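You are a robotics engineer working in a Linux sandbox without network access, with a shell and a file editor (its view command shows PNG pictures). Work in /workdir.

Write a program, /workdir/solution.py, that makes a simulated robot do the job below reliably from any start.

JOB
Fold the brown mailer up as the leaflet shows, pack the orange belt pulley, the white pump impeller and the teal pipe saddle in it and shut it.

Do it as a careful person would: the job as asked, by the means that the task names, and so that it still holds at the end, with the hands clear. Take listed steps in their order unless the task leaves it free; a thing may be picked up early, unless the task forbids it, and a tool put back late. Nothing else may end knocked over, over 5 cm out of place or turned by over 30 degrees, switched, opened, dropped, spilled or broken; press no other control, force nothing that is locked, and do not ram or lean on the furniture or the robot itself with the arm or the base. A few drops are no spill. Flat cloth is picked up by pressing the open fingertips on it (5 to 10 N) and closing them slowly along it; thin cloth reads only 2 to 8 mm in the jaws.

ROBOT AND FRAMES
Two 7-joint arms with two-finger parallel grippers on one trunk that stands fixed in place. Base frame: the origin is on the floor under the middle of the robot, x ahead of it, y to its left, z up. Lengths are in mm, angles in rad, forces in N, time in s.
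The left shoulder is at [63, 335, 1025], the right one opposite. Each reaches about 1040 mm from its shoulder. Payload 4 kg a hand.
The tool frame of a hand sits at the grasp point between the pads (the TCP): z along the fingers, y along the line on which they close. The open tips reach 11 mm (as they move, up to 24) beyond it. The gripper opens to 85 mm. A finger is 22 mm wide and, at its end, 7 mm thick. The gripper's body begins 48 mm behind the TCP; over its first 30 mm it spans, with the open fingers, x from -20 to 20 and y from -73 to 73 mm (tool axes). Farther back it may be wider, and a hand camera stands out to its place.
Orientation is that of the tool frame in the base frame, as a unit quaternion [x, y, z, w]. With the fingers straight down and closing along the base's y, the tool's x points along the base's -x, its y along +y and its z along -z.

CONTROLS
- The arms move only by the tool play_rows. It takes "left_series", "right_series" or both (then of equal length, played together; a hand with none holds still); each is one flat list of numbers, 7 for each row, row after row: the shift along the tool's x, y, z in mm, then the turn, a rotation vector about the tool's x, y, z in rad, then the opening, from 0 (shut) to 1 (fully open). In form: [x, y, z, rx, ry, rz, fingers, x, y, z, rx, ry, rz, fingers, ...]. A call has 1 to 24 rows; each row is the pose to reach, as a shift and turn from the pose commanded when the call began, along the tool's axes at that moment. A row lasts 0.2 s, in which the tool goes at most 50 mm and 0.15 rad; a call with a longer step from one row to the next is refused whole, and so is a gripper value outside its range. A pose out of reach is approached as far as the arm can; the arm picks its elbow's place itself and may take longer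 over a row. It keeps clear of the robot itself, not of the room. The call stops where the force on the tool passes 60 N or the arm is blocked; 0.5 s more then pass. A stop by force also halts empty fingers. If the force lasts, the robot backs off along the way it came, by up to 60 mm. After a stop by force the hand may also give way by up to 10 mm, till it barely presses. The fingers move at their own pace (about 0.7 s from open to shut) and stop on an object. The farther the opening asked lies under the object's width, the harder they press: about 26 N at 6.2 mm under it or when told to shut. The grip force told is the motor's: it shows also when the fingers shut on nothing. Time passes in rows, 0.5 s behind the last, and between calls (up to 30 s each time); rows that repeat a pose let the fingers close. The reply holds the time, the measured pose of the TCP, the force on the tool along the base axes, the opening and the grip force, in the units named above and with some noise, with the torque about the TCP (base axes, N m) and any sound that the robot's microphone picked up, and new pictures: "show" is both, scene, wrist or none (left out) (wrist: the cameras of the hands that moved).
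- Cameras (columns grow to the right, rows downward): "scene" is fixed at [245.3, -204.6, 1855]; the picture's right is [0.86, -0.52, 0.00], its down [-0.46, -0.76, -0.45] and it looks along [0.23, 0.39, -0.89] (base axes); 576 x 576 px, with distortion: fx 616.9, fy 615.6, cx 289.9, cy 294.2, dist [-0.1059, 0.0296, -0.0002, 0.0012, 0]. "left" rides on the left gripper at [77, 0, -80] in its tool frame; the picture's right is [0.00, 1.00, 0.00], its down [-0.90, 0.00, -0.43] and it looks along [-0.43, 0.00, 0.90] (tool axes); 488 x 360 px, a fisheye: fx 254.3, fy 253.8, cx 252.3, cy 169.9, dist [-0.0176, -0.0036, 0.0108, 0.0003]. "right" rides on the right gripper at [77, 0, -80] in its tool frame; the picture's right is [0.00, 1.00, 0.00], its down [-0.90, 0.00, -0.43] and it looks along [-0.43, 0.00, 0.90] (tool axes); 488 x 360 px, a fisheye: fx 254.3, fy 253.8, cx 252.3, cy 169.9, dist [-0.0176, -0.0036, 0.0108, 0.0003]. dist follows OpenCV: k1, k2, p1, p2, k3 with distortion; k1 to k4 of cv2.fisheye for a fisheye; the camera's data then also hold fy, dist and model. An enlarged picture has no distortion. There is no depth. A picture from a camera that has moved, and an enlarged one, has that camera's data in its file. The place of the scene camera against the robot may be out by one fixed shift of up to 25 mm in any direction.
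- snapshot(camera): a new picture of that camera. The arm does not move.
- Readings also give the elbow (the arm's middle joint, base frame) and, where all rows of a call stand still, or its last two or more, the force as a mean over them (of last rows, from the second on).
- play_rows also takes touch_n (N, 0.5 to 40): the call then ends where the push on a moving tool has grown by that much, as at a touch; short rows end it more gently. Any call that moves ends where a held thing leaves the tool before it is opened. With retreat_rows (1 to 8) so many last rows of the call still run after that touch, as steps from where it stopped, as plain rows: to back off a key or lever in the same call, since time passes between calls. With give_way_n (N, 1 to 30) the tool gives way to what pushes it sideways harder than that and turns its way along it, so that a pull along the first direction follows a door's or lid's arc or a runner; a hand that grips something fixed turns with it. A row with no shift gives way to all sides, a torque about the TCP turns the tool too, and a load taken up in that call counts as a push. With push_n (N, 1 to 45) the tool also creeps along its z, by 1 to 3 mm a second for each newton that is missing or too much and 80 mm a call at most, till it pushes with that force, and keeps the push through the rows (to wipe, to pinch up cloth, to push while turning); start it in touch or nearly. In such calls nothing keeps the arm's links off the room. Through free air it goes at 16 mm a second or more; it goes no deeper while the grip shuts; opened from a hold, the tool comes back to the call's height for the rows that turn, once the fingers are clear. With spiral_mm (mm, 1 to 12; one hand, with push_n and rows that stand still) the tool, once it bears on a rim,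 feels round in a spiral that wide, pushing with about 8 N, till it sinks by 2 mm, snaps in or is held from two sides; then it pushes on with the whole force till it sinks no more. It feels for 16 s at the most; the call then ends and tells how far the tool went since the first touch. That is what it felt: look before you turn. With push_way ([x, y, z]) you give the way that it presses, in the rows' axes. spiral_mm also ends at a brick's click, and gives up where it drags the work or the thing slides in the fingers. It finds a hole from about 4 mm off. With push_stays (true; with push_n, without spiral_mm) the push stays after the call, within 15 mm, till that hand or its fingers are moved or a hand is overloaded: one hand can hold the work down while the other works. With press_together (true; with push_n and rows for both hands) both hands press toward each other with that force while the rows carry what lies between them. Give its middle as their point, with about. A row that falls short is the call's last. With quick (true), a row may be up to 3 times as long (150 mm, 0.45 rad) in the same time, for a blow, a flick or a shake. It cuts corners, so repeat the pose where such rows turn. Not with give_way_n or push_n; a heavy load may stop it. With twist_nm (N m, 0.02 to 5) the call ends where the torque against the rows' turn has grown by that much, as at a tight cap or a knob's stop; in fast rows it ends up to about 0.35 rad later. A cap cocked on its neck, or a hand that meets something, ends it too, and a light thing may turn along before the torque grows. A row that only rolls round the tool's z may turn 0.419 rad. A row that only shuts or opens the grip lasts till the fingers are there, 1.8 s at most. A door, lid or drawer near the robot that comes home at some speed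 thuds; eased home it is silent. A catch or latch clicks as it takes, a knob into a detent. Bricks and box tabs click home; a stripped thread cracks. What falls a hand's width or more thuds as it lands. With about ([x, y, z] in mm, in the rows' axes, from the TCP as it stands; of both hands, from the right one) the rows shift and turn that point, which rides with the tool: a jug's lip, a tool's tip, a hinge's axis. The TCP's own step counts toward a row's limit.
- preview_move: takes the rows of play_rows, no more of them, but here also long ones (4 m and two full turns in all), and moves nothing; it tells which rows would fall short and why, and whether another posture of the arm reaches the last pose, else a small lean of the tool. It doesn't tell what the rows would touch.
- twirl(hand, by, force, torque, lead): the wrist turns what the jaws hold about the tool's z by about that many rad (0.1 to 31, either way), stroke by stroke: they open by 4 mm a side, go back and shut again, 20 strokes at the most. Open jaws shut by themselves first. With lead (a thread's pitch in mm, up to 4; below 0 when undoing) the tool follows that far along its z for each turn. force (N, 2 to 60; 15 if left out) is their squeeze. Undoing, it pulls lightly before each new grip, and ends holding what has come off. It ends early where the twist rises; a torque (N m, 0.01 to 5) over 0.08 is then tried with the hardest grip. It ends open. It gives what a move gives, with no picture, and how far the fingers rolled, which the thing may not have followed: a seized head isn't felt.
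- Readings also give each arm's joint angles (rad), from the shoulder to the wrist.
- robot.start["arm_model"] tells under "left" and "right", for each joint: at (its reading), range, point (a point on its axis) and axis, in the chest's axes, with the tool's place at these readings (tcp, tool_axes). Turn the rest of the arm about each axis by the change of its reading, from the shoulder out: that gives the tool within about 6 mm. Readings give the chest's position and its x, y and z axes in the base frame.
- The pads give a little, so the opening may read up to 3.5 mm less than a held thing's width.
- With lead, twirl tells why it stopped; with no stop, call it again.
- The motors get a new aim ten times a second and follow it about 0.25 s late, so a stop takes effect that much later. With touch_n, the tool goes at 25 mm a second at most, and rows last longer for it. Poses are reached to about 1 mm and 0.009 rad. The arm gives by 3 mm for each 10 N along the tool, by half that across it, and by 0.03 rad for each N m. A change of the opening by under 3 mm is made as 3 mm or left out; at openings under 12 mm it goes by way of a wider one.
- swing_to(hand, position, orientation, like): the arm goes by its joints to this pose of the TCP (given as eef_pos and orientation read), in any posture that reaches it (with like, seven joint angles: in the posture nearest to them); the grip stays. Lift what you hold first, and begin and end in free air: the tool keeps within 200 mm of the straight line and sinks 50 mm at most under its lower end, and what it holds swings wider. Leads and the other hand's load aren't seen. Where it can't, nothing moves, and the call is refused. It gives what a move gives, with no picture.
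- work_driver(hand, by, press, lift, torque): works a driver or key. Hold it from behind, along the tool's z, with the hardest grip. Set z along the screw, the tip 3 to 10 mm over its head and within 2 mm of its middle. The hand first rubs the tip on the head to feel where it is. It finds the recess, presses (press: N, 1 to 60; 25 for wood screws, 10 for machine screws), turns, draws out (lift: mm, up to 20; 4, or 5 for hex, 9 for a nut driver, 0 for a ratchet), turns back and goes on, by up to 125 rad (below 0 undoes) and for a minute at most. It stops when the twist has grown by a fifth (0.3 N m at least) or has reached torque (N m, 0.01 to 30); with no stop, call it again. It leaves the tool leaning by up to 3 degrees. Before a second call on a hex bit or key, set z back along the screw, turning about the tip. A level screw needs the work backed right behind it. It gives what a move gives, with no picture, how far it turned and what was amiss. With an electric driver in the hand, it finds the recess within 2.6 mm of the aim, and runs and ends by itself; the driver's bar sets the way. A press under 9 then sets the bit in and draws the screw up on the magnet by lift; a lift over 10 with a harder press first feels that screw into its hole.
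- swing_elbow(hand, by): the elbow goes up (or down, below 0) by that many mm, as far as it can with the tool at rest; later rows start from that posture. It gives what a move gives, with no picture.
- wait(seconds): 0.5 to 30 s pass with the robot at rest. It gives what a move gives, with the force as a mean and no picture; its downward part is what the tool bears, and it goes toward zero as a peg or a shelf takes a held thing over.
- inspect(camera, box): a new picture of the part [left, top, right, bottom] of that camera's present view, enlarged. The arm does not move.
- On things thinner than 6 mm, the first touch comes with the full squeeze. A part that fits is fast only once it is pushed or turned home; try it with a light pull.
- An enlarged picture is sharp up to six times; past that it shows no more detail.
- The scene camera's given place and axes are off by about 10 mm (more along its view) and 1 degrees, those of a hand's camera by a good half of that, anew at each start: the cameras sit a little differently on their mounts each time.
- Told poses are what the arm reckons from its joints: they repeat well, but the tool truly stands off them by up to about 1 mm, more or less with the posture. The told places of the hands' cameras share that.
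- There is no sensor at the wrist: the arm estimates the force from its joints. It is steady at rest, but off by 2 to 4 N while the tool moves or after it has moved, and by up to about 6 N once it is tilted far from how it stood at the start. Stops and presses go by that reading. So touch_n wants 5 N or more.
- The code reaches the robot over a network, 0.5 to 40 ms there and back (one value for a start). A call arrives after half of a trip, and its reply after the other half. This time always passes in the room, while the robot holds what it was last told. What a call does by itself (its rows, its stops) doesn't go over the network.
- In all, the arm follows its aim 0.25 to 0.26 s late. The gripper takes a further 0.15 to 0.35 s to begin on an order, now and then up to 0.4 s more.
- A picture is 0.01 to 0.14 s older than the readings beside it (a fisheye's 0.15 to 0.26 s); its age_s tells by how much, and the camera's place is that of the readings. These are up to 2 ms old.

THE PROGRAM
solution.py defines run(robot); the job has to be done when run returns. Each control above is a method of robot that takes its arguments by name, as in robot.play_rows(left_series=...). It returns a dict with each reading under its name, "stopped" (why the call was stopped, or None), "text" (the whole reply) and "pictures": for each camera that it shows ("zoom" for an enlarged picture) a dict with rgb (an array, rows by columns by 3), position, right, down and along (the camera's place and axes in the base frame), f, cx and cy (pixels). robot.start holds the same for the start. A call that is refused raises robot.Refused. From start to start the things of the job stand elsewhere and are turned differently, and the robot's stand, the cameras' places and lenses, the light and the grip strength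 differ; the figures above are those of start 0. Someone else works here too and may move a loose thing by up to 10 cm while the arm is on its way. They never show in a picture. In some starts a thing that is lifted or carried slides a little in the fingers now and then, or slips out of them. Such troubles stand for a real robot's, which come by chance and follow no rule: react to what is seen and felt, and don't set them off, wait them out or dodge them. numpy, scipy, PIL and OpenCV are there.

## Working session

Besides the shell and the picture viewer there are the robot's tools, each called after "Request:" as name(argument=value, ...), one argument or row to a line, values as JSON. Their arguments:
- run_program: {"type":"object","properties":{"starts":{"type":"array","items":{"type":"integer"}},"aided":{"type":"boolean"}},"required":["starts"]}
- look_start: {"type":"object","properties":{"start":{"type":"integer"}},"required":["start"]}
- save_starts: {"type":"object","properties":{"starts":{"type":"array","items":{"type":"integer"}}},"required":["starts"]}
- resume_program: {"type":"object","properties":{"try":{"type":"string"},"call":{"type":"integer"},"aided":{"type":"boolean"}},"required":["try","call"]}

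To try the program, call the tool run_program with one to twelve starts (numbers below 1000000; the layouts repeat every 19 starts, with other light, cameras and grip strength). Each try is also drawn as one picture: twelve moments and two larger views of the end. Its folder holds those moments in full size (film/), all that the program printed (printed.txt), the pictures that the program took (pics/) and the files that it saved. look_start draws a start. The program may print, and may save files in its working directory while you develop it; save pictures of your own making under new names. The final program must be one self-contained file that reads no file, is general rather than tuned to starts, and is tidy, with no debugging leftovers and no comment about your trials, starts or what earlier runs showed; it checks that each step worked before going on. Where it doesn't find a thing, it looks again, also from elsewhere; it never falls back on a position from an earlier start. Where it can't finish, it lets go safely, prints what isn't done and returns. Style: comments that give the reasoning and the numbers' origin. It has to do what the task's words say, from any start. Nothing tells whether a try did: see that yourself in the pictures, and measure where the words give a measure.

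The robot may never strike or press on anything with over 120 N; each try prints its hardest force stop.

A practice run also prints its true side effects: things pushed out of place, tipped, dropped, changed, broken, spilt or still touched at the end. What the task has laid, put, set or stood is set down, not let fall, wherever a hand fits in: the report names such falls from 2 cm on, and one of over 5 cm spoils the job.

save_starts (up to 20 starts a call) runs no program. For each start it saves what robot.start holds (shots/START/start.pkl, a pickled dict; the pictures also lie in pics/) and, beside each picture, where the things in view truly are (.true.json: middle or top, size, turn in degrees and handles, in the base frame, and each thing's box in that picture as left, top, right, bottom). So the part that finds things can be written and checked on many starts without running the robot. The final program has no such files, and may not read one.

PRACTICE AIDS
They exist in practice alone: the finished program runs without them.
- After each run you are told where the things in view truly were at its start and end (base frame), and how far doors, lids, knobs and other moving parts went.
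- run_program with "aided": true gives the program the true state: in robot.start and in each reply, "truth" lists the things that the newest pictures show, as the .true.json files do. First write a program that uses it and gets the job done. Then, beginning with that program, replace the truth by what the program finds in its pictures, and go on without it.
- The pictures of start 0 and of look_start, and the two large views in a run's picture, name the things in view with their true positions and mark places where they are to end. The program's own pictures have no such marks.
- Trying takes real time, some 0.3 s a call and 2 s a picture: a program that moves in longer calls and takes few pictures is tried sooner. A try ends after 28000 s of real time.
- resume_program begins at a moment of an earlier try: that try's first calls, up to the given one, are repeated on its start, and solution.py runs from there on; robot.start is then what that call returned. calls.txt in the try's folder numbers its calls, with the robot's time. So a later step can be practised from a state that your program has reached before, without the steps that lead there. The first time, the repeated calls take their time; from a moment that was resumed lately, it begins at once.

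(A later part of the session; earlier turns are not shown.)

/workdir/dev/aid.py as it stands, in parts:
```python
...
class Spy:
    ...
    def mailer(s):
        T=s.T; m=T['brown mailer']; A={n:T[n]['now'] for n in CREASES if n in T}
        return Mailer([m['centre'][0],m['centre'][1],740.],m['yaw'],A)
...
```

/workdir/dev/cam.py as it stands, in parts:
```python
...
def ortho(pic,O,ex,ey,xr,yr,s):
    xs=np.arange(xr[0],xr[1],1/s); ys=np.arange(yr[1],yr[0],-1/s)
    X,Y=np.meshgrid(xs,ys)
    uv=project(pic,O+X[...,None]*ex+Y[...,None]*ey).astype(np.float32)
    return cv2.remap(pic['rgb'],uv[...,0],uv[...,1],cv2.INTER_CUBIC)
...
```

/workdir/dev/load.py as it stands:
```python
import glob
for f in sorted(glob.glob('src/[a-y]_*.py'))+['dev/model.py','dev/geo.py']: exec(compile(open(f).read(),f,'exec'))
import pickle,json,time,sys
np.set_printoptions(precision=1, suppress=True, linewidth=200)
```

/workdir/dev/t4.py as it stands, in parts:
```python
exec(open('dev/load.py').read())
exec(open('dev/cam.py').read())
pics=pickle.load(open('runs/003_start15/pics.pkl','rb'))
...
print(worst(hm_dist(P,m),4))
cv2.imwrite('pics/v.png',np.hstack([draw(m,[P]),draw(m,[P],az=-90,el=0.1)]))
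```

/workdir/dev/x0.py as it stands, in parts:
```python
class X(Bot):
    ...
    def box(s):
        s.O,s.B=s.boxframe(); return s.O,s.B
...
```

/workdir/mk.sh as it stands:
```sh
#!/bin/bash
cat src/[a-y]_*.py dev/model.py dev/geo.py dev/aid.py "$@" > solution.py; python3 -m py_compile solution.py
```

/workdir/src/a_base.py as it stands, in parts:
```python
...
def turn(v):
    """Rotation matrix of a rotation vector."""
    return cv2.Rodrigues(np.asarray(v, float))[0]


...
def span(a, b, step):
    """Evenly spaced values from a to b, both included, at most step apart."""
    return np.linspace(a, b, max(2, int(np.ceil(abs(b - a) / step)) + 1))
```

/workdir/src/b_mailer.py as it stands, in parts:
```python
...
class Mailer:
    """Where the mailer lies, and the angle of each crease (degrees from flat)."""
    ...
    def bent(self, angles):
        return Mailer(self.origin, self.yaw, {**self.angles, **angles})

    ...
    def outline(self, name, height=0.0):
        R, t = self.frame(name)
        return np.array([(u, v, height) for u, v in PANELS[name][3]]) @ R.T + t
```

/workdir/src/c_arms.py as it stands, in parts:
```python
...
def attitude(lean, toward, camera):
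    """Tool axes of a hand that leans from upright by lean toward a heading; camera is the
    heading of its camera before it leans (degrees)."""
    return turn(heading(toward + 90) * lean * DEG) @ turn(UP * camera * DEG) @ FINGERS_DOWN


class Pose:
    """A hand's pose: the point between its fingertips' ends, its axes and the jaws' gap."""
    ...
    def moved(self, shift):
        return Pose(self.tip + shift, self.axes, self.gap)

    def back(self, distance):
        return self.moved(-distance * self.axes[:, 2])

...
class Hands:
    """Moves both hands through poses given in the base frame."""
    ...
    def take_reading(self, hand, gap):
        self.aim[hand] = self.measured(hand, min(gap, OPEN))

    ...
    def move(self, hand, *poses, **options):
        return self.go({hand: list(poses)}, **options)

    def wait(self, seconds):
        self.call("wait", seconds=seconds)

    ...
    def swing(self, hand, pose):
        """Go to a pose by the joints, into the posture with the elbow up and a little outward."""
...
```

View /workdir/pics/leaf.png

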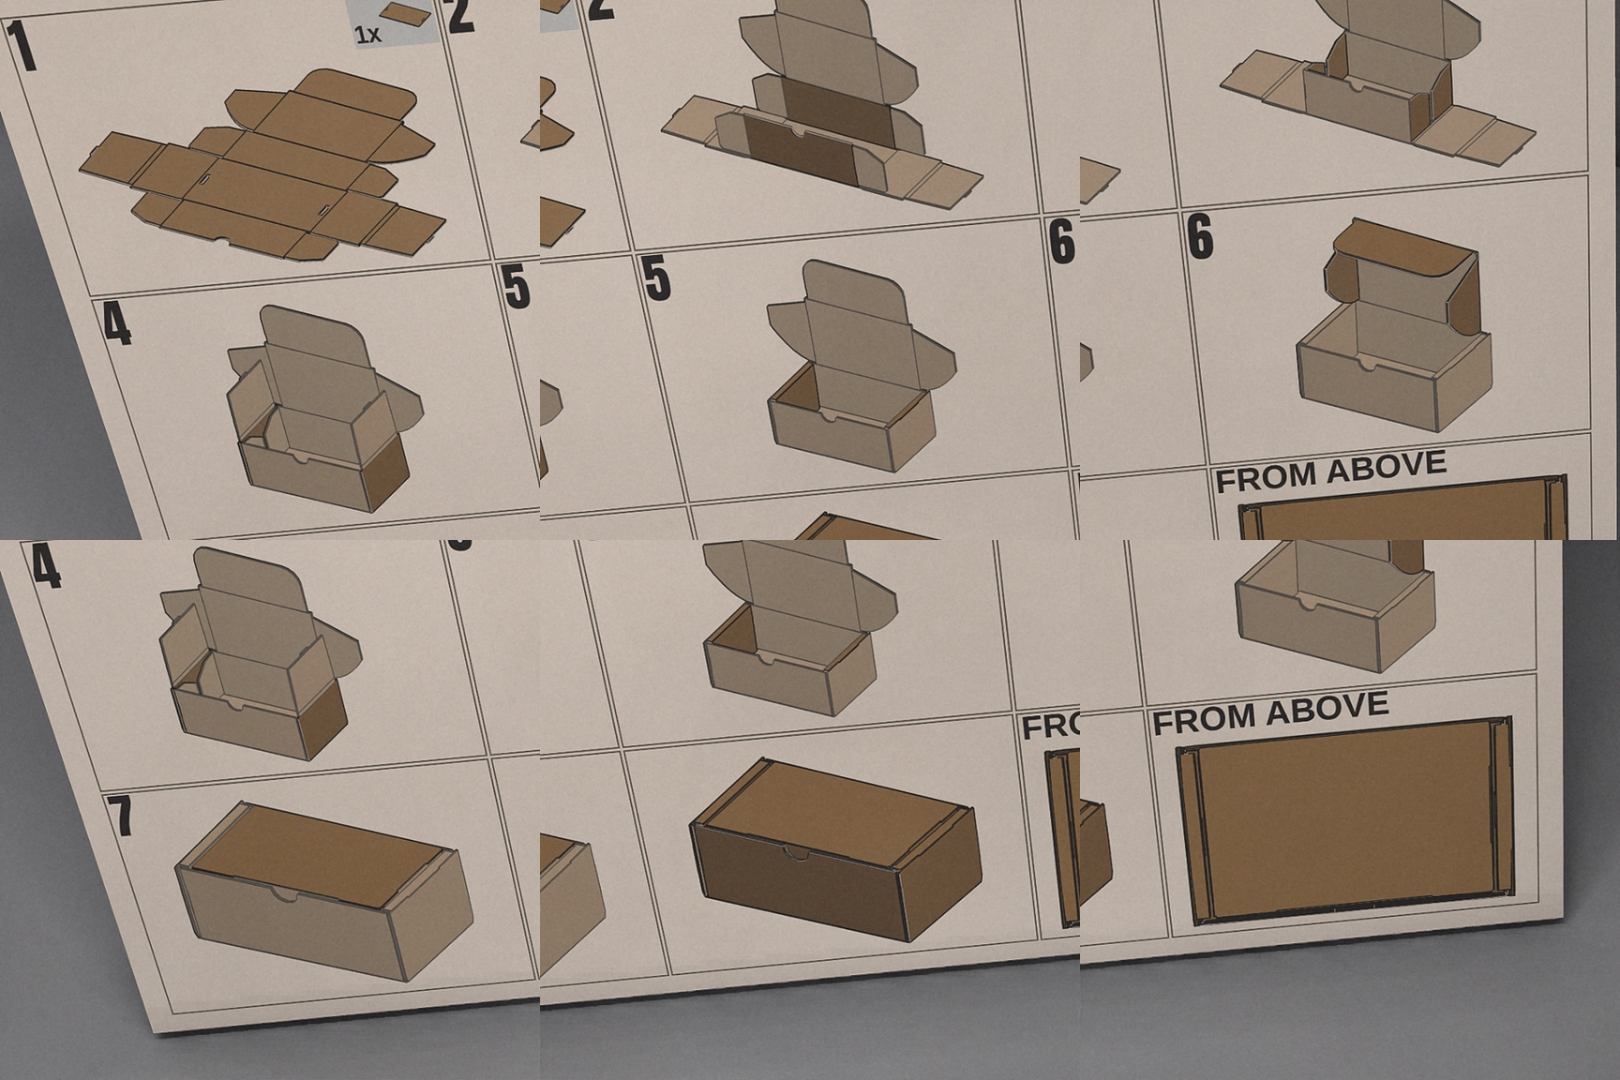

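View /workdir/pics/grip.png

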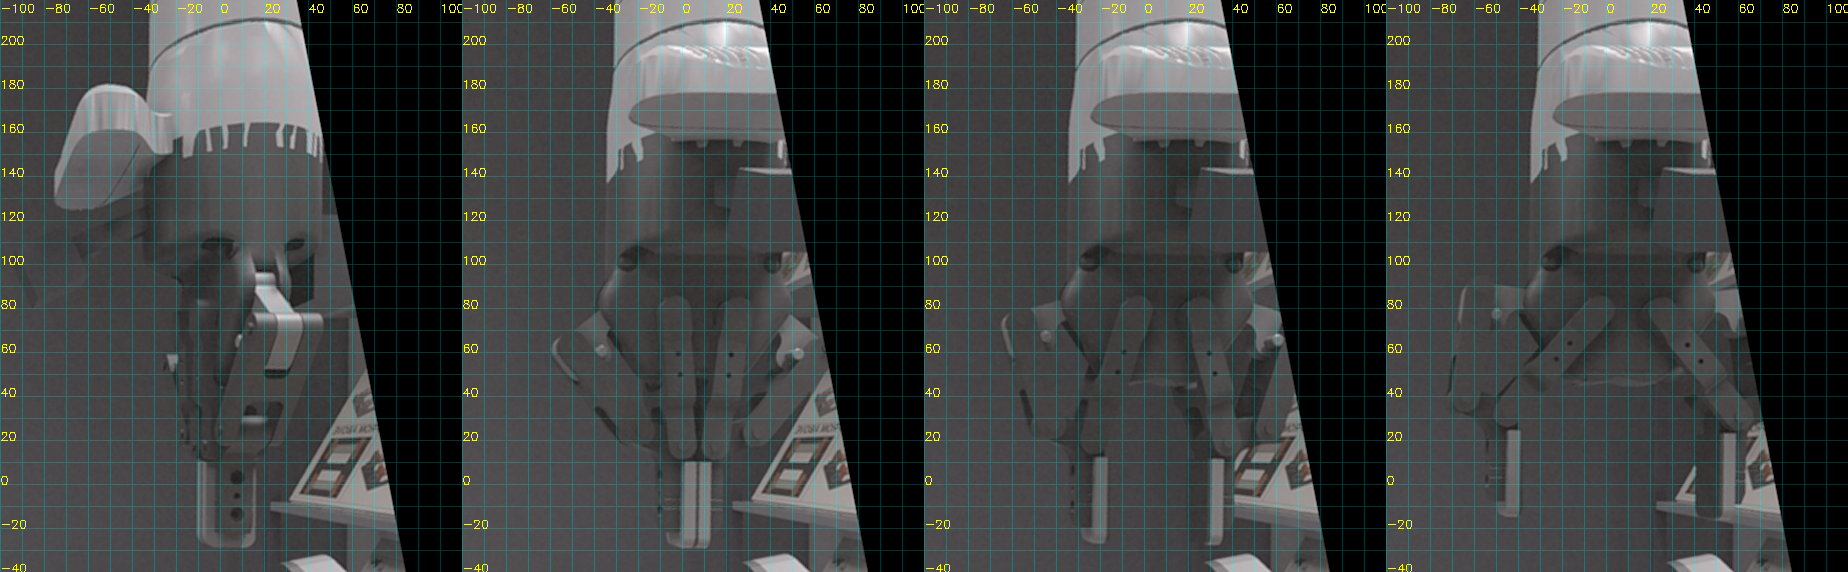

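```bash
cd /workdir && cat dev/e2.py dev/e3.py dev/e4.py dev/x0.py; for r in 007 008 009 011 012; do echo == $r; cat runs/${r}_*/log.txt | cut -c1-220 | head -30; done
```

```text
def run(robot):
    b=X(robot); b.grip['left']=0;b.grip['right']=0
    b.move(right=[(None,None,0)]); b.box(); b.st('0')
    U=45
    def arc(a,L,R): return (b.W(U,-51.5-L*np.cos(a*D)-1.5*np.sin(a*D),1.5+L*np.sin(a*D)-1.5*np.cos(a*D))-R@[11,0,23.8],R,0)
    def Rt(a): 
        t=np.interp(a,[90,170],[55,5]); return b.F([0,np.sin(t*D),-np.cos(t*D)],[0,1,0])
    for top,w in ((150,0),(150,30),(150,30),(165,0),(178,0),(178,30)):
        b.move(right=[arc(a,52,Rt(a)) for a in list(range(50,top,8))+[top]],step=8); b.st('arc%d'%top)
        if w: b.call('wait',seconds=w)
        b.move(right=[arc(a,52,Rt(a)) for a in range(top,50,-8)],step=8); b.st('rel')
    b.call('wait',seconds=30); b.st('w30')
    # bend back
    R=b.F([0,0,-1],[0,1,0])
    b.move(right=[b.tip((U,-110,120),R),b.tip((U,10,120),R),b.tip((U,10,58),R)],show='wrist');b.st('in')
    for v,z in ((-60,55),(-75,45),(-90,30)):
        b.move(right=[b.tip((U,-40,58),R),b.tip((U,v+11,z),R)],step=8);b.st('back')
        b.move(right=[b.tip((U,-40,58),R),b.tip((U,0,58),R)],step=8);b.st('rel')
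def run(robot):
    b=X(robot); b.O=np.array([420,-60,740.]); b.B=np.eye(3)
    def probe(R,g,guess):
        b.move(right=[b.tip((0,0,guess+8),R,g)]*2)
        b.move(right=[b.tip((0,0,guess-12),R,g)],touch_n=5,step=4)
        p,Rm=b.pose('right'); z=p[2]-740; f=b.last['right_force'][2]
        b.move(right=[(p-[0,0,4],Rm,g)]*3); z2=b.pose('right')[0][2]-740
        log('g',g,'down in tool',(-Rm[2]).round(3).tolist(),'support %.2f'%z,'f',f,'pressed %.2f'%z2,b.last['right_force'],b.last['right_grip_width'])
        b.move(right=[b.tip((0,0,guess+25),R,g)])
    b.move(left=[([450,450,1000],None,1)])
    b.swing('right',b.tip((0,0,100),frame([0,0,-1],[1,0,0])))
    for g in (1,0.7,0.35,0): probe(frame([0,0,-1],[1,0,0]),g,0)
    for t in (10,20,35,50): probe(frame([0,np.sin(t*D),-np.cos(t*D)],[1,0,0]),0,7*np.sin(t*D))
    for t in (10,20,35,50): probe(frame([0,np.sin(t*D),-np.cos(t*D)],[0,1,0]),0,11*np.sin(t*D))
    for t in (20,40): probe(frame([0,np.sin(t*D),-np.cos(t*D)],[1,0,0]),1,49.5*np.sin(t*D))
    b.move(right=[b.tip((0,100,120),frame([0,0,-1],[1,0,0]),0.3)])
    for xx in ([1,0,0],[0,-1,0]):
        b.move(right=[b.tip((0,100,120),frame([0,0,-1],xx),0.3)])
        Rl=frame([0,-1,-0.25],[0,0,1])@ry(25.4*D)
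        if xx[0]: b.swing('left',(np.array([420,230,920])-Rl@[77,0,-80],Rl,1))
        z=b.call('inspect',camera='left',box=[205,140,300,235])
def run(robot):
    b=X(robot); b.box()
    V=lambda x:frame([0,0,-1],x)
    RL=b.F([0,0,-1],[0,1,0])
    b.swing('left',b.tip((-120,0,150),RL)); b.swing('right',b.tip((120,0,150),RL))
    b.move(left=[b.tip((-120,0,12),RL)],right=[b.tip((120,0,12),RL)])
    b.move(left=[b.tip((-120,0,1),RL)],right=[b.tip((120,0,1),RL)],step=3); b.st('press')
    O0,B0=b.O,b.B; y0=b.T['brown mailer']['yaw']; O1=np.array([300,120,740.])
    wl=[];wr=[]
    for k in np.linspace(0,1,21)[1:]:
        b.O=O0+(O1-O0)*k; b.B=rz((y0+(-90-y0)*k)*D); R=b.F([0,0,-1],[0,1,0])
        wl.append(b.tip((-120,0,1),R)); wr.append(b.tip((120,0,1),R))
    b.move(left=wl,right=wr); b.st('drag')
    b.move(left=[b.tip((-120,0,60),R)],right=[b.tip((120,0,60),R)],show='scene'); b.st('up')
    log(b.prev('right',b.tip((-120,0,60),R))[:500])
    b.move(left=[b.tip((-250,100,150),R)],right=[b.tip((30,0,0+20),R)])
    log(b.prev('right',b.tip((30,-240,20),R))[:500])
    b.move(right=[b.tip((30,0,100),R)])
    log(b.prev('right',b.tip((30,-240,100),R))[:500])
class X(Bot):
    def __init__(s,robot,start=MODEL):
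        Bot.__init__(s,robot)
        s.arm={h:Arm(robot.start if 'arm_model' in robot.start else start,h) for h in ('left','right')}
    def box(s):
        s.O,s.B=s.boxframe(); return s.O,s.B
    def W(s,*p): return s.O+s.B@np.array(p,float)
    def F(s,z,x): return s.B@frame(z,x)
    def tip(s,p,R,g=0): return tipp(s.W(*p),R,g)
    def swing(s,h,t):
        q=s.arm[h].choose(t[0],t[1])
        r=s.call('swing_to',hand=h,position=[float(x) for x in t[0]],orientation=[float(x) for x in Rot.from_matrix(t[1]).as_quat()],like=[float(x) for x in q])
        s.sync(h)
        return s.move(**{h:[t]})
    def tipnow(s,h):
        p,R=s.pose(h); return s.B.T@(p+R[:,2]*tipz(s.last[h+'_grip_width'])-s.O)
    def st(s,tag,r=None,only=None):
        r=r or s.last; l=s.last
        a=s.angles(r)
        a=' '.join(x for x in a.split() if not x.endswith(('=0','=-0')))
        m=s.T['brown mailer']
        ex=[x for x in r['text'].split('\n') if not x.startswith(('clock','left_','right_','chest','left joints','right joints'))]
        log(tag,a,'| box',(s.B.T@(np.array(m['centre'])-s.O)).round(0),m['yaw'],m['tilt'],'L',s.tipnow('left'),s.B.T@l['left_force'],'R',s.tipnow('right'),s.B.T@l['right_force'],' '.join(ex).replace('the force on the tool changed by as much as was asked; the commanded pose now lies on the row\'s line, as far along as the tool got','T')[:200])
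    def fin(s,p,R,g,side):
        """pose with the inner end edge of finger on tool side (+1/-1 y) at p"""
        return (s.W(*p)-R@np.array([0,side*42.5*g,tipz(85*g)]),R,g)
    def prev(s,h,t,n=24):
        p0,R0=s.cmd[h]; v=rvec(R0.T@t[1]); d=R0.T@(t[0]-p0); ser=[]
        for k in range(1,n+1): ser+=list(d*k/n)+list(v*k/n)+[t[2]]
        r=s.r.preview_move(**{h+'_series':[float(x) for x in ser]})
        return r['text']
== 007
press  | box [0. 0. 2.] -87.0 0 L [34.9 40.5  5.3] [-3.2 -3.1 15.7] R [334.2  19.2 267.2] [-1.3 -1.6  0.4] 
dn  | box [0. 0. 2.] -87.0 0 L [35.2 41.3  5.2] [-3.1 -2.7 15.6] R [ 34.2 -87.7  28.9] [-3.  -1.2 -1.4] 
table  | box [0. 0. 2.] -87.0 0 L [35.3 41.3  5.2] [-3.  -2.6 15.5] R [ 34.3 -83.5  10.5] [-0.7 -1.5  1.1] 
in  | box [0. 0. 2.] -87.0 0 L [35.3 41.3  5.2] [-2.9 -2.5 15.5] R [ 34.2 -77.9  10.1] [-0.6 -0.3  0. ] 
in  | box [0. 0. 2.] -87.0 0 L [35.3 41.4  5.2] [-2.9 -2.5 15.5] R [ 34.  -77.2  10.4] [0.4 0.9 0.3] 
in  | box [0. 0. 2.] -87.0 0 L [35.3 41.4  5.2] [-2.9 -2.5 15.5] R [ 33.8 -76.6  10.5] [ 0.5  0.1 -0.9] 
in  | box [0. 0. 2.] -87.0 0 L [35.3 41.4  5.2] [-2.9 -2.5 15.5] R [ 34.9 -75.2  10.4] [-1.5 -1.2 -0.5] 
in  | box [0. 1. 2.] -87.0 0 L [35.3 41.6  5.2] [-2.7 -2.1 15.4] R [ 34.  -74.9  10.2] [-0.7 -3.9 -0.4] 
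in  | box [0. 1. 2.] -87.0 0 L [35.3 41.7  5.2] [-2.7 -1.9 15.3] R [ 33.9 -74.8  10.2] [-1.  -4.7 -0.2] 
lift1  | box [0. 1. 2.] -87.0 0 L [35.3 41.8  5.2] [-2.7 -1.7 15.2] R [ 34.1 -74.8  11.3] [-0.6 -5.5  0.4] 
lift2  | box [0. 1. 2.] -87.0 0 L [35.6 42.   5.4] [-2.4 -1.2 15. ] R [ 33.6 -74.6  11.8] [ 1.4 -6.   0.2] 
lift3  | box [0. 2. 2.] -87.0 0 L [35.7 42.3  5.4] [-2.3 -0.7 14.8] R [ 33.3 -74.3  12.3] [ 1.1 -7.   0. ] 
lift4 bw=1 fw=1 | box [0. 2. 2.] -87.0 1 L [35.7 42.4  5.4] [-2.2 -0.4 14.7] R [ 33.4 -73.8  13.6] [-1.  -4.5 -0.6] 
lift6 bw=1 fw=2 | box [0. 2. 3.] -87.0 1 L [35.7 43.1  5.1] [-1.9  0.4 14.3] R [ 33.5 -73.3  15.8] [-0.8 -7.  -0.2] 
arc10 bw=2 fw=2 | box [0. 4. 3.] -87.0 2 L [35.6 44.4  5.1] [-0.9  1.7 13.4] R [ 33.3 -71.6  19.4] [-0.4 -8.  -0.8] 
arc20 bw=4 fw=5 row=1 | box [0. 4. 5.] -87.0 4 L [35.6 44.8  5.1] [-0.7  2.3 13.1] R [ 33.1 -70.3  28.3] [ 0.7 -9.6 -1. ] 
arc30 bw=7 fw=8 low=1 row=1 | box [0. 5. 7.] -87.0 7 L [35.6 45.4  5.2] [-0.7  3.1 12.8] R [ 32.3 -68.   38.4] [ -1.7 -11.4  -0.1] 
arc45 bw=7 fw=18 low=1 row=1 | box [-1.  7.  8.] -88.0 7 L [35.4 47.4  5.1] [ 0.1  6.7 11.6] R [ 31.8 -61.1  51.1] [ -2.2 -15.4   4.4] 
arc60 fw=51 low=1 row=1 | box [-1.  7.  1.] -88.0 0 L [35.4 47.3  5. ] [-0.1  6.4 11.4] R [ 32.1 -43.   62.7] [ -1.3 -11.1   3.9] 
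arc50 fw=43 low=1 row=1 | box [-1.  7.  1.] -88.0 0 L [35.4 47.3  5. ] [ 0.   6.3 11.5] R [ 32.3 -50.4  56.3] [-0.4 -7.6  4.1] 
arc40 fw=34 low=1 row=1 | box [-1.  7.  1.] -88.0 0 L [35.4 47.2  5. ] [ 0.1  6.2 11.5] R [ 32.  -56.7  48.4] [-0.8 -6.3  2.4] 
arc30 fw=26 low=1 row=1 | box [-1.  7.  1.] -88.0 0 L [35.4 47.2  5. ] [ 0.   6.2 11.7] R [ 32.1 -61.7  40.1] [-1.6 -5.1  1.2] 
arc20 fw=18 low=1 row=1 | box [-1.  7.  1.] -88.0 0 L [35.4 47.2  5. ] [-0.1  6.1 11.7] R [ 32.1 -65.6  31.1] [-2.4 -3.8  1.7] 
== 008
press  | box [0. 0. 1.] -87.0 0 L [34.6  9.7  6.2] [-4.1 -3.5 20.2] R [334.2  19.2 267.2] [-0.2 -1.2  1.8] 
dn  | box [0. 0. 1.] -87.0 0 L [34.9 10.   6.2] [-3.6 -3.  20.4] R [  34.6 -140.6   19.6] [-0.9 -1.9  0.8] 
table  | box [0. 0. 1.] -87.0 0 L [35.  10.1  6.2] [-3.6 -2.9 20.1] R [  34.3 -135.2    0.2] [-1.7  0.7  3.1] 
in  | box [0. 0. 1.] -87.0 0 L [35.  10.1  6.2] [-3.3 -2.5 19.9] R [  35.  -128.9    0.1] [-0.1 -5.8  2.1] 
in  | box [0. 0. 1.] -87.0 0 L [35.  10.2  6.2] [-3.4 -2.5 19.9] R [  34.9 -128.7    0.1] [-0.1 -5.7  2.1] 
in  | box [0. 1. 1.] -87.0 0 L [35.2 10.4  6.1] [-3.1 -2.1 19.8] R [  34.9 -128.5    0.1] [-1.  -6.2  1.5] 
arc3 fw=2 | box [0. 1. 1.] -87.0 0 L [35.1 11.3  6.2] [-2.5 -1.6 18.8] R [  35.1 -127.8    2.1] [-1.6 -6.3 -0.6] 
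arc6 fw=4 | box [0. 1. 1.] -87.0 0 L [35.1 11.4  6.2] [-2.5 -1.5 18.9] R [  34.8 -127.4    5.5] [-0.2 -5.6 -2.8] 
arc10 fw=1 | box [1. 1. 1.] -87.0 0 L [35.1 11.4  6.2] [-2.4 -1.6 19. ] R [  34.6 -123.6   11.1] [ 0.2 -1.9 -0.1] 
arc15 fw=1 | box [1. 1. 1.] -87.0 0 L [35.1 11.4  6.2] [-2.5 -1.5 19. ] R [  34.7 -122.7   17.2] [-0.4 -1.8 -0.6] 
arc20 fw=1 | box [1. 1. 1.] -87.0 0 L [35.1 11.4  6.2] [-2.5 -1.4 19. ] R [  34.3 -120.7   22.6] [ 0.5 -2.7  1.4] 
arc25 fw=1 | box [1. 1. 1.] -87.0 0 L [35.2 11.4  6.2] [-2.4 -1.5 19.1] R [  35.  -118.8   27.3] [-0.9 -1.2  0. ] 
arc30 fw=1 | box [1. 1. 1.] -87.0 0 L [35.2 11.5  6.2] [-2.4 -1.5 19. ] R [  35.5 -116.1   32.2] [-1.  -2.3  0.1] 
rel fw=1 | box [1. 1. 1.] -87.0 0 L [35.2 11.5  6.2] [-2.3 -1.4 19.1] R [  34.5 -130.1   40. ] [-1.  -1.7  0.2] 
w5 fw=1 | box [1. 1. 1.] -87.0 0 L [35.2 11.5  6.2] [-2.2 -1.3 19. ] R [  34.5 -130.    39.8] [-1.  -1.7  0.2] 
w30 fw=1 | box [1. 2. 1.] -87.0 0 L [35.5 11.7  6.2] [-1.8 -1.  18.9] R [  34.5 -130.    39.8] [-0.8 -1.8  0.3] 
arc45 fw=1 | box [1. 2. 1.] -87.0 0 L [35.6 11.7  6.2] [-1.8 -1.  18.8] R [ 34.5 -99.8  34.1] [-1.6 -0.5 -2.1] 
rel fw=1 | box [1. 2. 1.] -87.0 0 L [35.6 11.7  6.2] [-1.8 -0.9 18.8] R [  34.8 -113.4   12.5] [-2.7 -1.8 -3. ] 
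arc60 fw=1 | box [1. 2. 1.] -87.0 0 L [35.6 11.7  6.2] [-1.7 -0.9 18.7] R [ 35.2 -88.4  43.3] [-3.2 -1.5 -3. ] 
rel fw=1 | box [1. 2. 1.] -87.0 0 L [35.6 11.8  6.2] [-1.6 -0.8 18.8] R [  35.  -113.4   11.9] [-1.5 -0.2 -3.6] 
arc90 fw=1 | box [1. 2. 1.] -87.0 0 L [35.7 11.8  6.2] [-1.5 -0.7 18.5] R [ 35.6 -59.1  51.9] [-1.9 -1.  -2.2] 
rel fw=1 | box [1. 2. 1.] -87.0 0 L [35.7 11.8  6.2] [-1.5 -0.7 18.8] R [  35.5 -113.2   12.2] [-0.7 -1.2 -3.2] 
arc90 fw=1 | box [0. 1. 2.] -87.0 0 L [-60.5  40.3   6.3] [-3.  -2.5 18.3] R [ 35.3 -58.5  50.7] [-2.7  0.  -2.3] 
rel80 fw=1 | box [0. 1. 2.] -87.0 0 L [-60.5  40.3   6.3] [-2.9 -2.4 18.2] R [ 34.6 -68.7  49.4] [-0.7  1.7 -1.5] 
rel70 fw=1 | box [0. 1. 2.] -87.0 0 L [-60.5  40.4   6.3] [-2.9 -2.3 18.3] R [ 35.1 -78.2  46.5] [-0.8  0.4 -2.3] 
rel60 fw=1 | box [0. 1. 2.] -87.0 0 L [-60.4  40.4   6.3] [-2.9 -2.3 18.3] R [ 35.2 -87.6  41.6] [-1.9  0.4 -2.1] 
rel50 fw=1 | box [0. 1. 2.] -87.0 0 L [-60.5  40.6   6. ] [-2.8 -2.2 18.2] R [ 34.5 -95.6  36.2] [-1.5 -2.2 -2.5] 
rel40 fw=1 | box [0. 1. 2.] -87.0 0 L [-60.5  40.6   6. ] [-2.8 -2.1 18.1] R [  34.8 -102.4   28.6] [-2.5 -0.5 -3.1] 
rel30 fw=1 | box [0. 1. 2.] -87.0 0 L [-60.5  40.7   6. ] [-2.7 -2.  18.1] R [  35.  -108.2   20.1] [-2.   0.1 -1.8] 
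arc120 fw=1 | box [0. 1. 2.] -87.0 0 L [-60.3  40.9   6. ] [-2.3 -1.4 17.8] R [ 35.9 -29.1  43.4] [-2.  -0.6 -1.9] 
== 009
press  | box [0. 0. 1.] -87.0 0 L [35.3  9.4  6.1] [-3.4 -4.3 22.3] R [334.2  19.1 267.3] [-0.3 -2.1  0.2] 
table  | box [0. 0. 1.] -87.0 0 L [35.8 10.1  6.3] [-2.8 -3.3 22.2] R [  33.4 -109.8    3.4] [-0.8 -0.6  0.2] 
in  | box [0. 0. 1.] -87.0 0 L [35.8 10.1  6.3] [-2.7 -3.3 22.2] R [  33.2 -104.6    3.1] [-1.1 -0.1  1. ] 
in  | box [0. 0. 1.] -87.0 0 L [35.8 10.1  6.3] [-2.7 -3.3 22.1] R [  33.4 -102.2    3.9] [-0.2 -2.1  2.6] 
in  | box [0. 0. 1.] -87.0 0 L [35.8 10.1  6.3] [-2.7 -3.2 22. ] R [  33.1 -101.9    4.7] [ 0.6 -2.6  3.6] 
in  | box [0. 0. 1.] -87.0 0 L [35.8 10.2  6.3] [-2.7 -3.1 22. ] R [  32.9 -101.3    5. ] [-0.5 -3.6  4.4] 
in  | box [0. 0. 1.] -87.0 0 L [35.8 10.2  6.3] [-2.6 -3.1 22. ] R [  32.9 -100.6    5.3] [-0.2 -3.6  4.4] 
in  | box [0. 0. 1.] -87.0 0 L [35.8 10.2  6.3] [-2.7 -3.  22.1] R [ 32.5 -99.6   5.8] [ 1.6 -2.6  4.4] 
arc5  | box [0. 0. 1.] -87.0 0 L [35.8 10.2  6.3] [-2.5 -3.1 22. ] R [ 33.1 -97.2   9.8] [ 1.4 -2.5 -0.8] 
arc10  | box [0. 0. 1.] -87.0 0 L [35.9 10.3  6.3] [-2.4 -3.  22.1] R [ 33.  -96.6  15.1] [-1.3 -1.3 -1.1] 
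arc20  | box [0. 0. 1.] -87.0 0 L [35.9 10.3  6.3] [-2.5 -3.  22. ] R [ 33.1 -93.8  26.9] [-1.5 -1.5  0.2] 
arc30  | box [0. 0. 1.] -87.0 0 L [35.9 10.3  6.3] [-2.4 -2.9 22. ] R [ 33.6 -89.8  37.3] [-0.3 -1.4 -0.7] 
arc40  | box [0. 1. 1.] -87.0 0 L [35.9 10.4  6.3] [-2.3 -2.8 22. ] R [ 33.7 -83.9  47.5] [-1.3 -1.6 -0.6] 
== 011
0 fw=52 low=1 row=1 | box [0. 0. 1.] -88.0 0 L [35.5 40.9  5. ] [-0.2  6.3 11.5] R [ 33.6 -49.4  62.8] [ -1.1 -11.1   3.9] 
rel fw=23 low=1 row=1 | box [0. 0. 1.] -88.0 0 L [35.4 40.5  5. ] [-0.2  5.6 11.6] R [ 36.  -74.7  70.2] [ 1.3 -0.8  0.2] 
w5 fw=23 low=1 row=1 | box [-0. -1.  1.] -88.0 0 L [35.3 40.2  5.1] [-0.4  5.1 12.1] R [ 36.  -74.9  70.2] [ 1.3 -0.6  0.3] 
w30 fw=23 low=1 row=1 | box [-0. -2.  2.] -88.0 0 L [35.7 39.1  5.2] [-0.7  3.4 12.8] R [ 36.  -75.   70.2] [ 1.3 -0.8  0.3] 
look fw=22 low=1 row=1 | box [-0. -2.  2.] -88.0 0 L [35.8 39.   5.2] [-1.2  3.  13.5] R [  36.3 -154.3    6.8] [-1.7 -0.3  1.5] 
arc60 bw=10 fw=41 low=1 row=2 | box [-0. -1. 11.] -88.0 10 L [35.6 39.   5.6] [-0.7  3.3 13.7] R [ 37.4 -85.4  41.7] [ 0.5 -3.2 -2.8] 
rel fw=26 low=1 row=1 | box [-0. -2.  2.] -88.0 0 L [35.6 38.5  5.1] [-0.8  2.9 13. ] R [  37.  -110.8    6.8] [-0.6  1.   0.6] 
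arc90 bw=13 fw=76 low=2 row=2 | box [-0. -1. 13.] -88.0 13 L [35.5 38.7  5.7] [-0.6  3.5 13.8] R [ 36.8 -60.2  50.7] [-1.2 -7.  -1.8] 
rel fw=36 low=1 row=1 | box [-0. -2.  2.] -88.0 0 L [35.5 38.4  5. ] [-0.8  2.7 13.1] R [  36.4 -110.7    6.6] [-1.3 -0.9  0.7] 
arc90 bw=5 fw=87 low=1 | box [ 2. -0.  6.] -86.0 5 L [-60.1  35.4   6.5] [-0.3 -2.8 26.6] R [ 38.1 -55.5  45.2] [ 2.6 -5.4 -4.8] 
w30 bw=5 fw=84 low=1 | box [3. 3. 6.] -85.0 5 L [-59.9  36.9   6.4] [ 0.6 -0.1 25.6] R [ 38.1 -54.3  45.6] [ 2.2 -3.9 -4.8] 
rel fw=49 low=1 | box [3. 3. 2.] -85.0 0 L [-59.9  36.8   6.1] [ 0.6 -0.3 25. ] R [  36.6 -100.7   15.9] [-2.8  0.4 -1.5] 
arc110 bw=1 fw=107 low=1 | box [4. 4. 2.] -84.0 1 L [-59.7  37.3   6.1] [ 1.   0.5 24.4] R [ 36.4 -36.1  43.3] [-2.2 -4.4 -2.5] 
rel fw=54 low=1 | box [4. 5. 2.] -84.0 0 L [-59.7  37.4   6.1] [ 0.9  0.5 24.9] R [  37.3 -101.4   15.2] [-1.4  2.4 -2.9] 
arc130 fw=126 low=1 | box [4. 5. 1.] -83.0 0 L [-59.6  37.5   6.1] [ 1.1  1.5 24.5] R [ 36.8 -20.2  35.8] [-1.2 -5.  -0.3] 
rel fw=64 low=1 | box [4. 5. 2.] -83.0 0 L [-59.4  37.9   6.2] [ 1.1  1.4 24.6] R [  37.  -100.9   15.6] [-1.8  1.  -3.4] 
w30 fw=64 low=1 | box [4. 5. 2.] -83.0 0 L [-59.3  37.9   6.2] [ 1.3  1.5 24.7] R [  37.  -100.9   15.7] [-1.9  1.  -3.5] 
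== 012
0 fw=64 low=1 | box [0. 0. 2.] -83.0 0 L [-60.4  38.4   6. ] [ 1.3  1.5 24.7] R [  23.4 -108.4   15.5] [-1.7  1.2 -3.3] 
arc150 fw=142 lfe=-12 rfe=-12 | box [1. 2. 1.] -82.0 0 L [-60.4  38.7   6. ] [ 1.1  2.  24. ] R [ 45.2 -18.7  31.1] [ 2.8 -9.2  7.2] 
rel fw=73 lfe=-1 rfe=-1 | box [1. 2. 2.] -82.0 0 L [-60.4  38.8   6. ] [ 1.2  1.9 24.6] R [ 45.4 -89.   33.2] [ 0.1 -0.4 -3.5] 
arc150 fw=141 lfe=-11 rfe=-11 | box [1. 3. 1.] -82.0 0 L [-60.5  38.9   6. ] [ 1.4  2.2 24. ] R [ 44.9 -19.1  30.9] [ 1.2 -7.1  6.6] 
rel fw=85 lfe=-5 rfe=-5 | box [1. 3. 2.] -81.0 0 L [-60.6  39.    6.2] [ 1.1  2.2 24.7] R [ 45.  -88.9  33.6] [-3.6 -0.6 -2. ] 
arc150 fw=141 lfe=-13 rfe=-13 | box [1. 4. 1.] -81.0 0 L [-60.6  39.1   6.2] [ 1.1  2.4 24.2] R [ 44.5 -18.7  29.9] [ 0.6 -6.9  4. ] 
rel fw=85 lfe=-5 rfe=-5 | box [1. 4. 2.] -81.0 0 L [-60.7  39.2   6.2] [ 1.1  2.5 24.6] R [ 44.7 -89.5  33. ] [-1.2  0.9 -2. ] 
arc165 fw=147 lfe=-27 rfe=-27 row=1 | box [3. 6. 1.] -80.0 0 L [-60.8  39.5   6.2] [ 1.3  3.5 23.1] R [ 43.9 -13.6  26.8] [ 2.7 -9.6 17.3] 
rel fw=86 lfe=-12 rfe=-12 row=1 | box [3. 6. 2.] -80.0 0 L [-60.8  39.5   6.2] [ 1.2  3.  24. ] R [ 45.6 -90.3  33.3] [-1.8  0.8 -2.7] 
arc178 fw=154 lfe=-48 rfe=-48 row=1 | box [3. 6. 1.] -80.0 0 L [-60.9  39.5   6.2] [ 1.2  3.7 23. ] R [ 43.8 -12.2  21.4] [  7.3 -13.9  25.1] 
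rel fw=89 lfe=-35 rfe=-35 row=1 | box [3. 6. 2.] -80.0 0 L [-60.9  39.5   6.2] [ 1.3  3.  24. ] R [ 45.9 -86.6  35.4] [-1.6  0.6 -3.4] 
arc178 fw=161 lfe=-75 rfe=-75 row=1 | box [3. 6. 1.] -80.0 0 L [-61.   39.5   6.2] [ 1.3  3.4 23.3] R [ 43.4 -10.5  16.3] [  1.9 -10.5  17.7] 
rel fw=96 lfe=-44 rfe=-44 row=1 | box [3. 7. 2.] -79.0 0 L [-61.2  39.6   6.2] [ 0.9  3.  24.1] R [ 45.1 -86.6  35.6] [-3.1  0.8 -3. ] 
w30 fw=96 lfe=-44 rfe=-44 row=1 | box [3. 7. 2.] -79.0 0 L [-61.1  39.4   6.2] [ 1.   2.6 24.2] R [ 45.3 -86.3  35.8] [-3.3  0.6 -2.8] 
in fw=96 lfe=-44 rfe=-44 row=1 | box [3. 7. 2.] -79.0 0 L [-61.   39.3   6.2] [ 1.   2.6 24.3] R [45.2 10.5 58.9] [-1.  -1.9 -0.1] 
back bw=3 fw=68 lfe=-45 low=1 rfe=-44 row=1 | box [3. 7. 4.] -79.0 3 L [-61.   39.3   6.4] [ 0.9  2.6 24.7] R [ 45.5 -46.8  57.7] [-0.3  1.4  5. ] 
rel fw=81 lfe=-43 low=1 rfe=-44 row=1 | box [3. 6. 2.] -79.0 0 L [-61.   39.1   6.2] [ 1.   2.3 24.3] R [45.7 -0.8 58. ] [-0.5 -1.9  1.3] 
back bw=3 fw=48 lfe=-17 low=1 rfe=-17 row=1 | box [2. 5. 4.] -80.0 3 L [-61.   38.9   6.2] [ 1.   1.5 24.3] R [ 45.7 -63.8  45.4] [-1.1  0.4  2.4] 
rel fw=78 lfe=-31 low=1 rfe=-31 row=1 | box [2. 5. 2.] -80.0 0 L [-61.   38.8   6.1] [ 1.2  1.4 24. ] R [45.4 -0.3 57.7] [ 1.1 -2.5  0.4] 
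back fw=32 lfe=-3 low=1 rfe=-3 | box [1. 3. 2.] -81.0 0 L [-61.   38.3   6.1] [ 0.7  0.9 24.2] R [ 46.  -78.8  30.3] [-1.5 -1.1  0.9] 
rel fw=64 lfe=-13 low=1 rfe=-13 | box [1. 3. 2.] -81.0 0 L [-61.   38.4   6.1] [ 0.9  0.9 24.3] R [45.7 -1.  57.2] [-0.2 -3.3  1.5] 
```

```bash
cd /workdir && cat > dev/t5.py <<'E'
exec(open('dev/load.py').read()); exec(open('dev/cam.py').read())
ims=[]
for s in range(19):
    st=pickle.load(open(f'shots/{s}/start.pkl','rb')); pic=st['pictures']['scene']
    T={t['name']:t for t in json.load(open(f'shots/{s}/pics/000_scene.true.json'))['things']}
    xr=(-750,550); yr=(50,1050); sc=0.3
    im=ortho(pic,np.array([0,0,740.]),np.array([0,-1.,0]),np.array([1.,0,0]),xr,yr,sc)
    im=(255*(im/255.)**0.7).astype(np.uint8)[...,::-1].copy()
    t=T['brown mailer']; m=Mailer([*t['centre'][:2],740],t['yaw'])
    for n in PANELS:
        o=m.outline(n); cv2.polylines(im,[np.stack([(-o[:,1]-xr[0])*sc,(yr[1]-o[:,0])*sc],-1).round().astype(np.int32)],True,(0,0,255))
    for x in (200,300,400): cv2.line(im,(0,int((yr[1]-x)*sc)),(20,int((yr[1]-x)*sc)),(0,255,255))
    cv2.putText(im,str(s),(5,15),0,0.5,(0,255,255)); ims.append(im)
ims.append(ims[0]*0)
cv2.imwrite('pics/v.png',np.vstack([np.hstack(ims[i:i+5]) for i in range(0,20,5)]))
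print(pic.keys())
E
python3 dev/t5.py
```

```text
dict_keys(['position', 'right', 'down', 'along', 'f', 'cx', 'cy', 'fy', 'dist', 'model', 'age_s', 'rgb'])
```

View /workdir/pics/v.png

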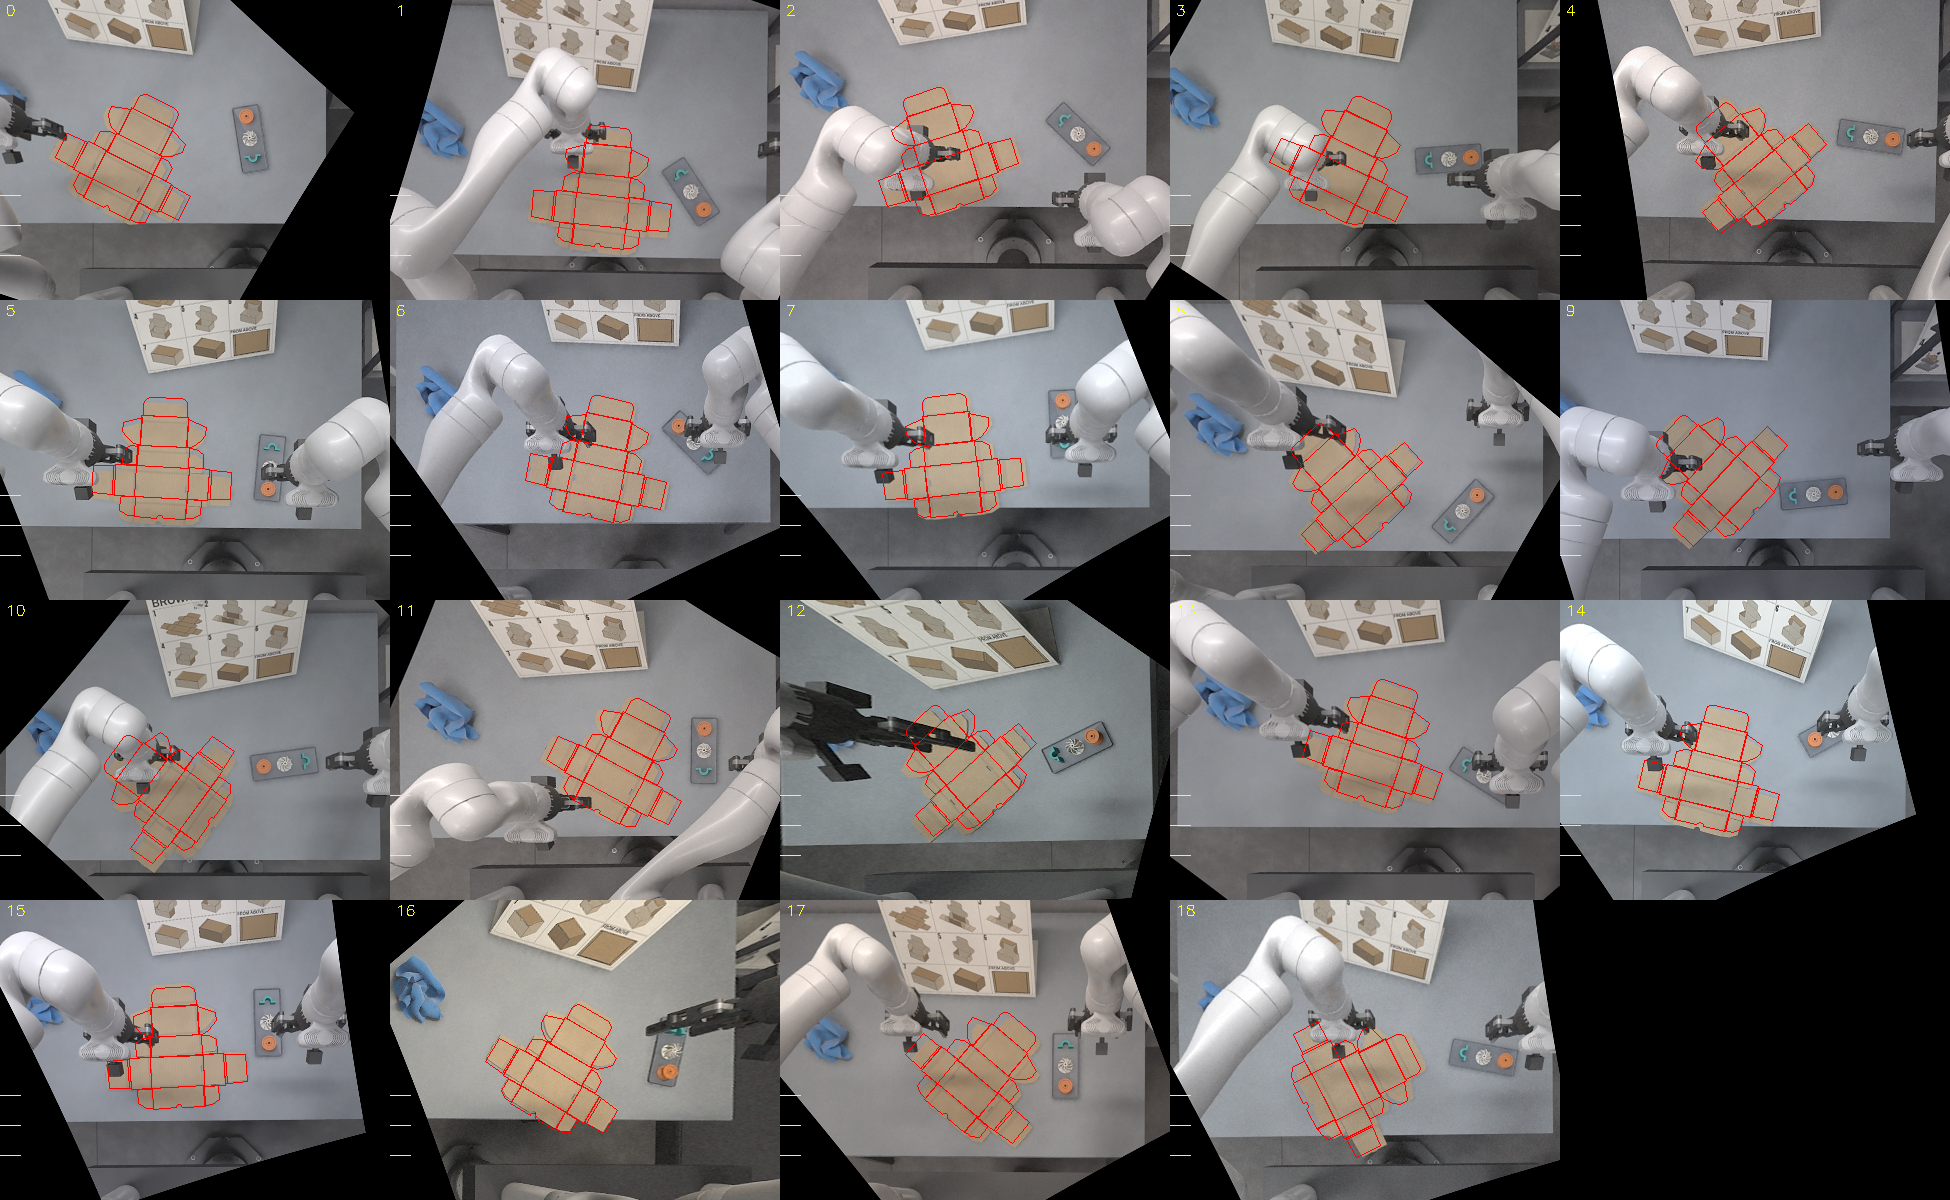

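```bash
cd /workdir && head -8 runs/010_*/log.txt | cut -c1-200; cat > dev/p0.py <<'E'

# ---- dev: prototype helpers
class Proto:
    def __init__(s,robot,n0=0,gaps=None):
        s.spy=Spy(robot,n0); s.h=Hands(s.spy); s.st=s.spy.st
        for k,g in (gaps or {}).items(): s.h.take_reading(k,g)
        if 'brown mailer' not in s.spy.T: s.spy.snapshot(camera='scene')
        s.see()
    def see(s): s.box=s.spy.mailer(); return s.box
    def att(s,lean,toward,camera,box=None):
        y=(box or s.box).yaw; return attitude(lean,toward+y,camera+y)
    def pose(s,p,lean=0,toward=0,camera=90,gap=0,box=None):
        return Pose((box or s.box).at(*p),s.att(lean,toward,camera,box),gap)
    def shot(s,*cams):
        for c in cams or ('scene',): s.spy.snapshot(camera=c)
def hinged(pose,point,axis,deg):
    R=turn(np.array(axis)*deg*DEG); return Pose(point+R@(pose.tip-point),R@pose.axes,pose.gap)
E
cat > dev/e5.py <<'E'
def run(robot):
    p=Proto(robot); h=p.h; EDGE=316
    for hand,s in SIDE.items(): h.swing(hand,Pose([420,-s*250+100,1000],attitude(0,0,s*60),0))
    p.see(); p.st('swung')
    cage=lambda u,z,box=None:{hand:p.pose((s*u,124.5,z),camera=90,box=box) for hand,s in SIDE.items()}
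    h.fly(cage(138,15),860); p.st('over')
    h.go({k:[v,cage(123,0.8)[k]] for k,v in cage(138,0.8).items()},step=5); p.st('caged')
    b0=p.box; goal=np.array([EDGE+120-24,160,740.])
    way=[cage(123,0.8,Mailer(b0.origin+(goal-b0.origin)*k,b0.yaw+(-90-b0.yaw)*k)) for k in np.linspace(0,1,11)]
    h.go({k:[w[k] for w in way] for k in SIDE},step=10); p.st('dragged'); p.see()
    h.go({k:[v,v.moved(UP*60)] for k,v in cage(130,0.8).items()},step=20)
    hold=p.pose((0,30,3),camera=90,gap=70)
    def push(a,r=58):
        P=p.pose((0,0,0),45,-90,0); edge=p.box.bent({'front':a}).on('front',30,-FLOOR_V-r,-1.5)
        up=P.axes[:,1]*np.sign(P.axes[2,1]); return Pose(edge-up*FINGER_Y,P.axes,0)
    under=push(-12,60)
    h.fly({'right':under.back(50)},830); h.fly({'left':hold.back(10)},800); p.st('ready')
    h.move('left',hold.back(-6),step=5); p.st('hold')
    h.move('right',under.moved(p.box.axes@[0,-20,0]).back(10),under.moved(p.box.axes@[0,-20,0]),under,step=8); p.st('under'); p.shot('scene','right')
    for a0,a1 in ((-12,20),(20,50),(50,90),(90,120),(120,141)):
        h.move('right',*[push(a) for a in span(a0,a1,8)],step=8); p.st('push%d'%a1)
    p.shot('scene','right')
    h.wait(15); p.st('w15')
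    h.move('right',*[push(a) for a in span(141,60,8)],step=10); p.st('rel')
    h.go({'right':[h.aim['right'].back(60)],'left':[h.aim['left'].back(90)]}); p.st('off')
E
./mk.sh dev/p0.py dev/e5.py
```

```text
g 1 down in tool [-0.002, -0.0, 1.0] support 11.00 f 3.4 pressed 10.60 [-1.0, -2.3, 9.8] 85.6
g 0.7 down in tool [-0.004, -0.0, 1.0] support 18.90 f 2.4 pressed 18.60 [-1.3, -1.9, 9.8] 60.4
g 0.35 down in tool [0.004, 0.004, 1.0] support 23.70 f 2.9 pressed 23.50 [-0.7, -0.7, 10.5] 30.4
g 0 down in tool [-0.006, -0.004, 1.0] support 23.80 f 2.1 pressed 23.70 [-1.1, -3.4, 9.6] 0.0
g 0 down in tool [0.004, 0.169, 0.986] support 24.30 f 2.0 pressed 24.20 [-2.4, -2.7, 9.9] 0.0
g 0 down in tool [0.002, 0.348, 0.937] support 24.10 f 1.7 pressed 24.00 [-2.2, -4.2, 10.3] 0.0
g 0 down in tool [-0.001, 0.572, 0.82] support 22.60 f 2.1 pressed 22.50 [-1.7, -2.7, 10.9] 0.0
g 0 down in tool [-0.001, 0.767, 0.642] support 20.30 f 2.1 pressed 20.30 [-0.4, -2.1, 11.9] 0.0
```

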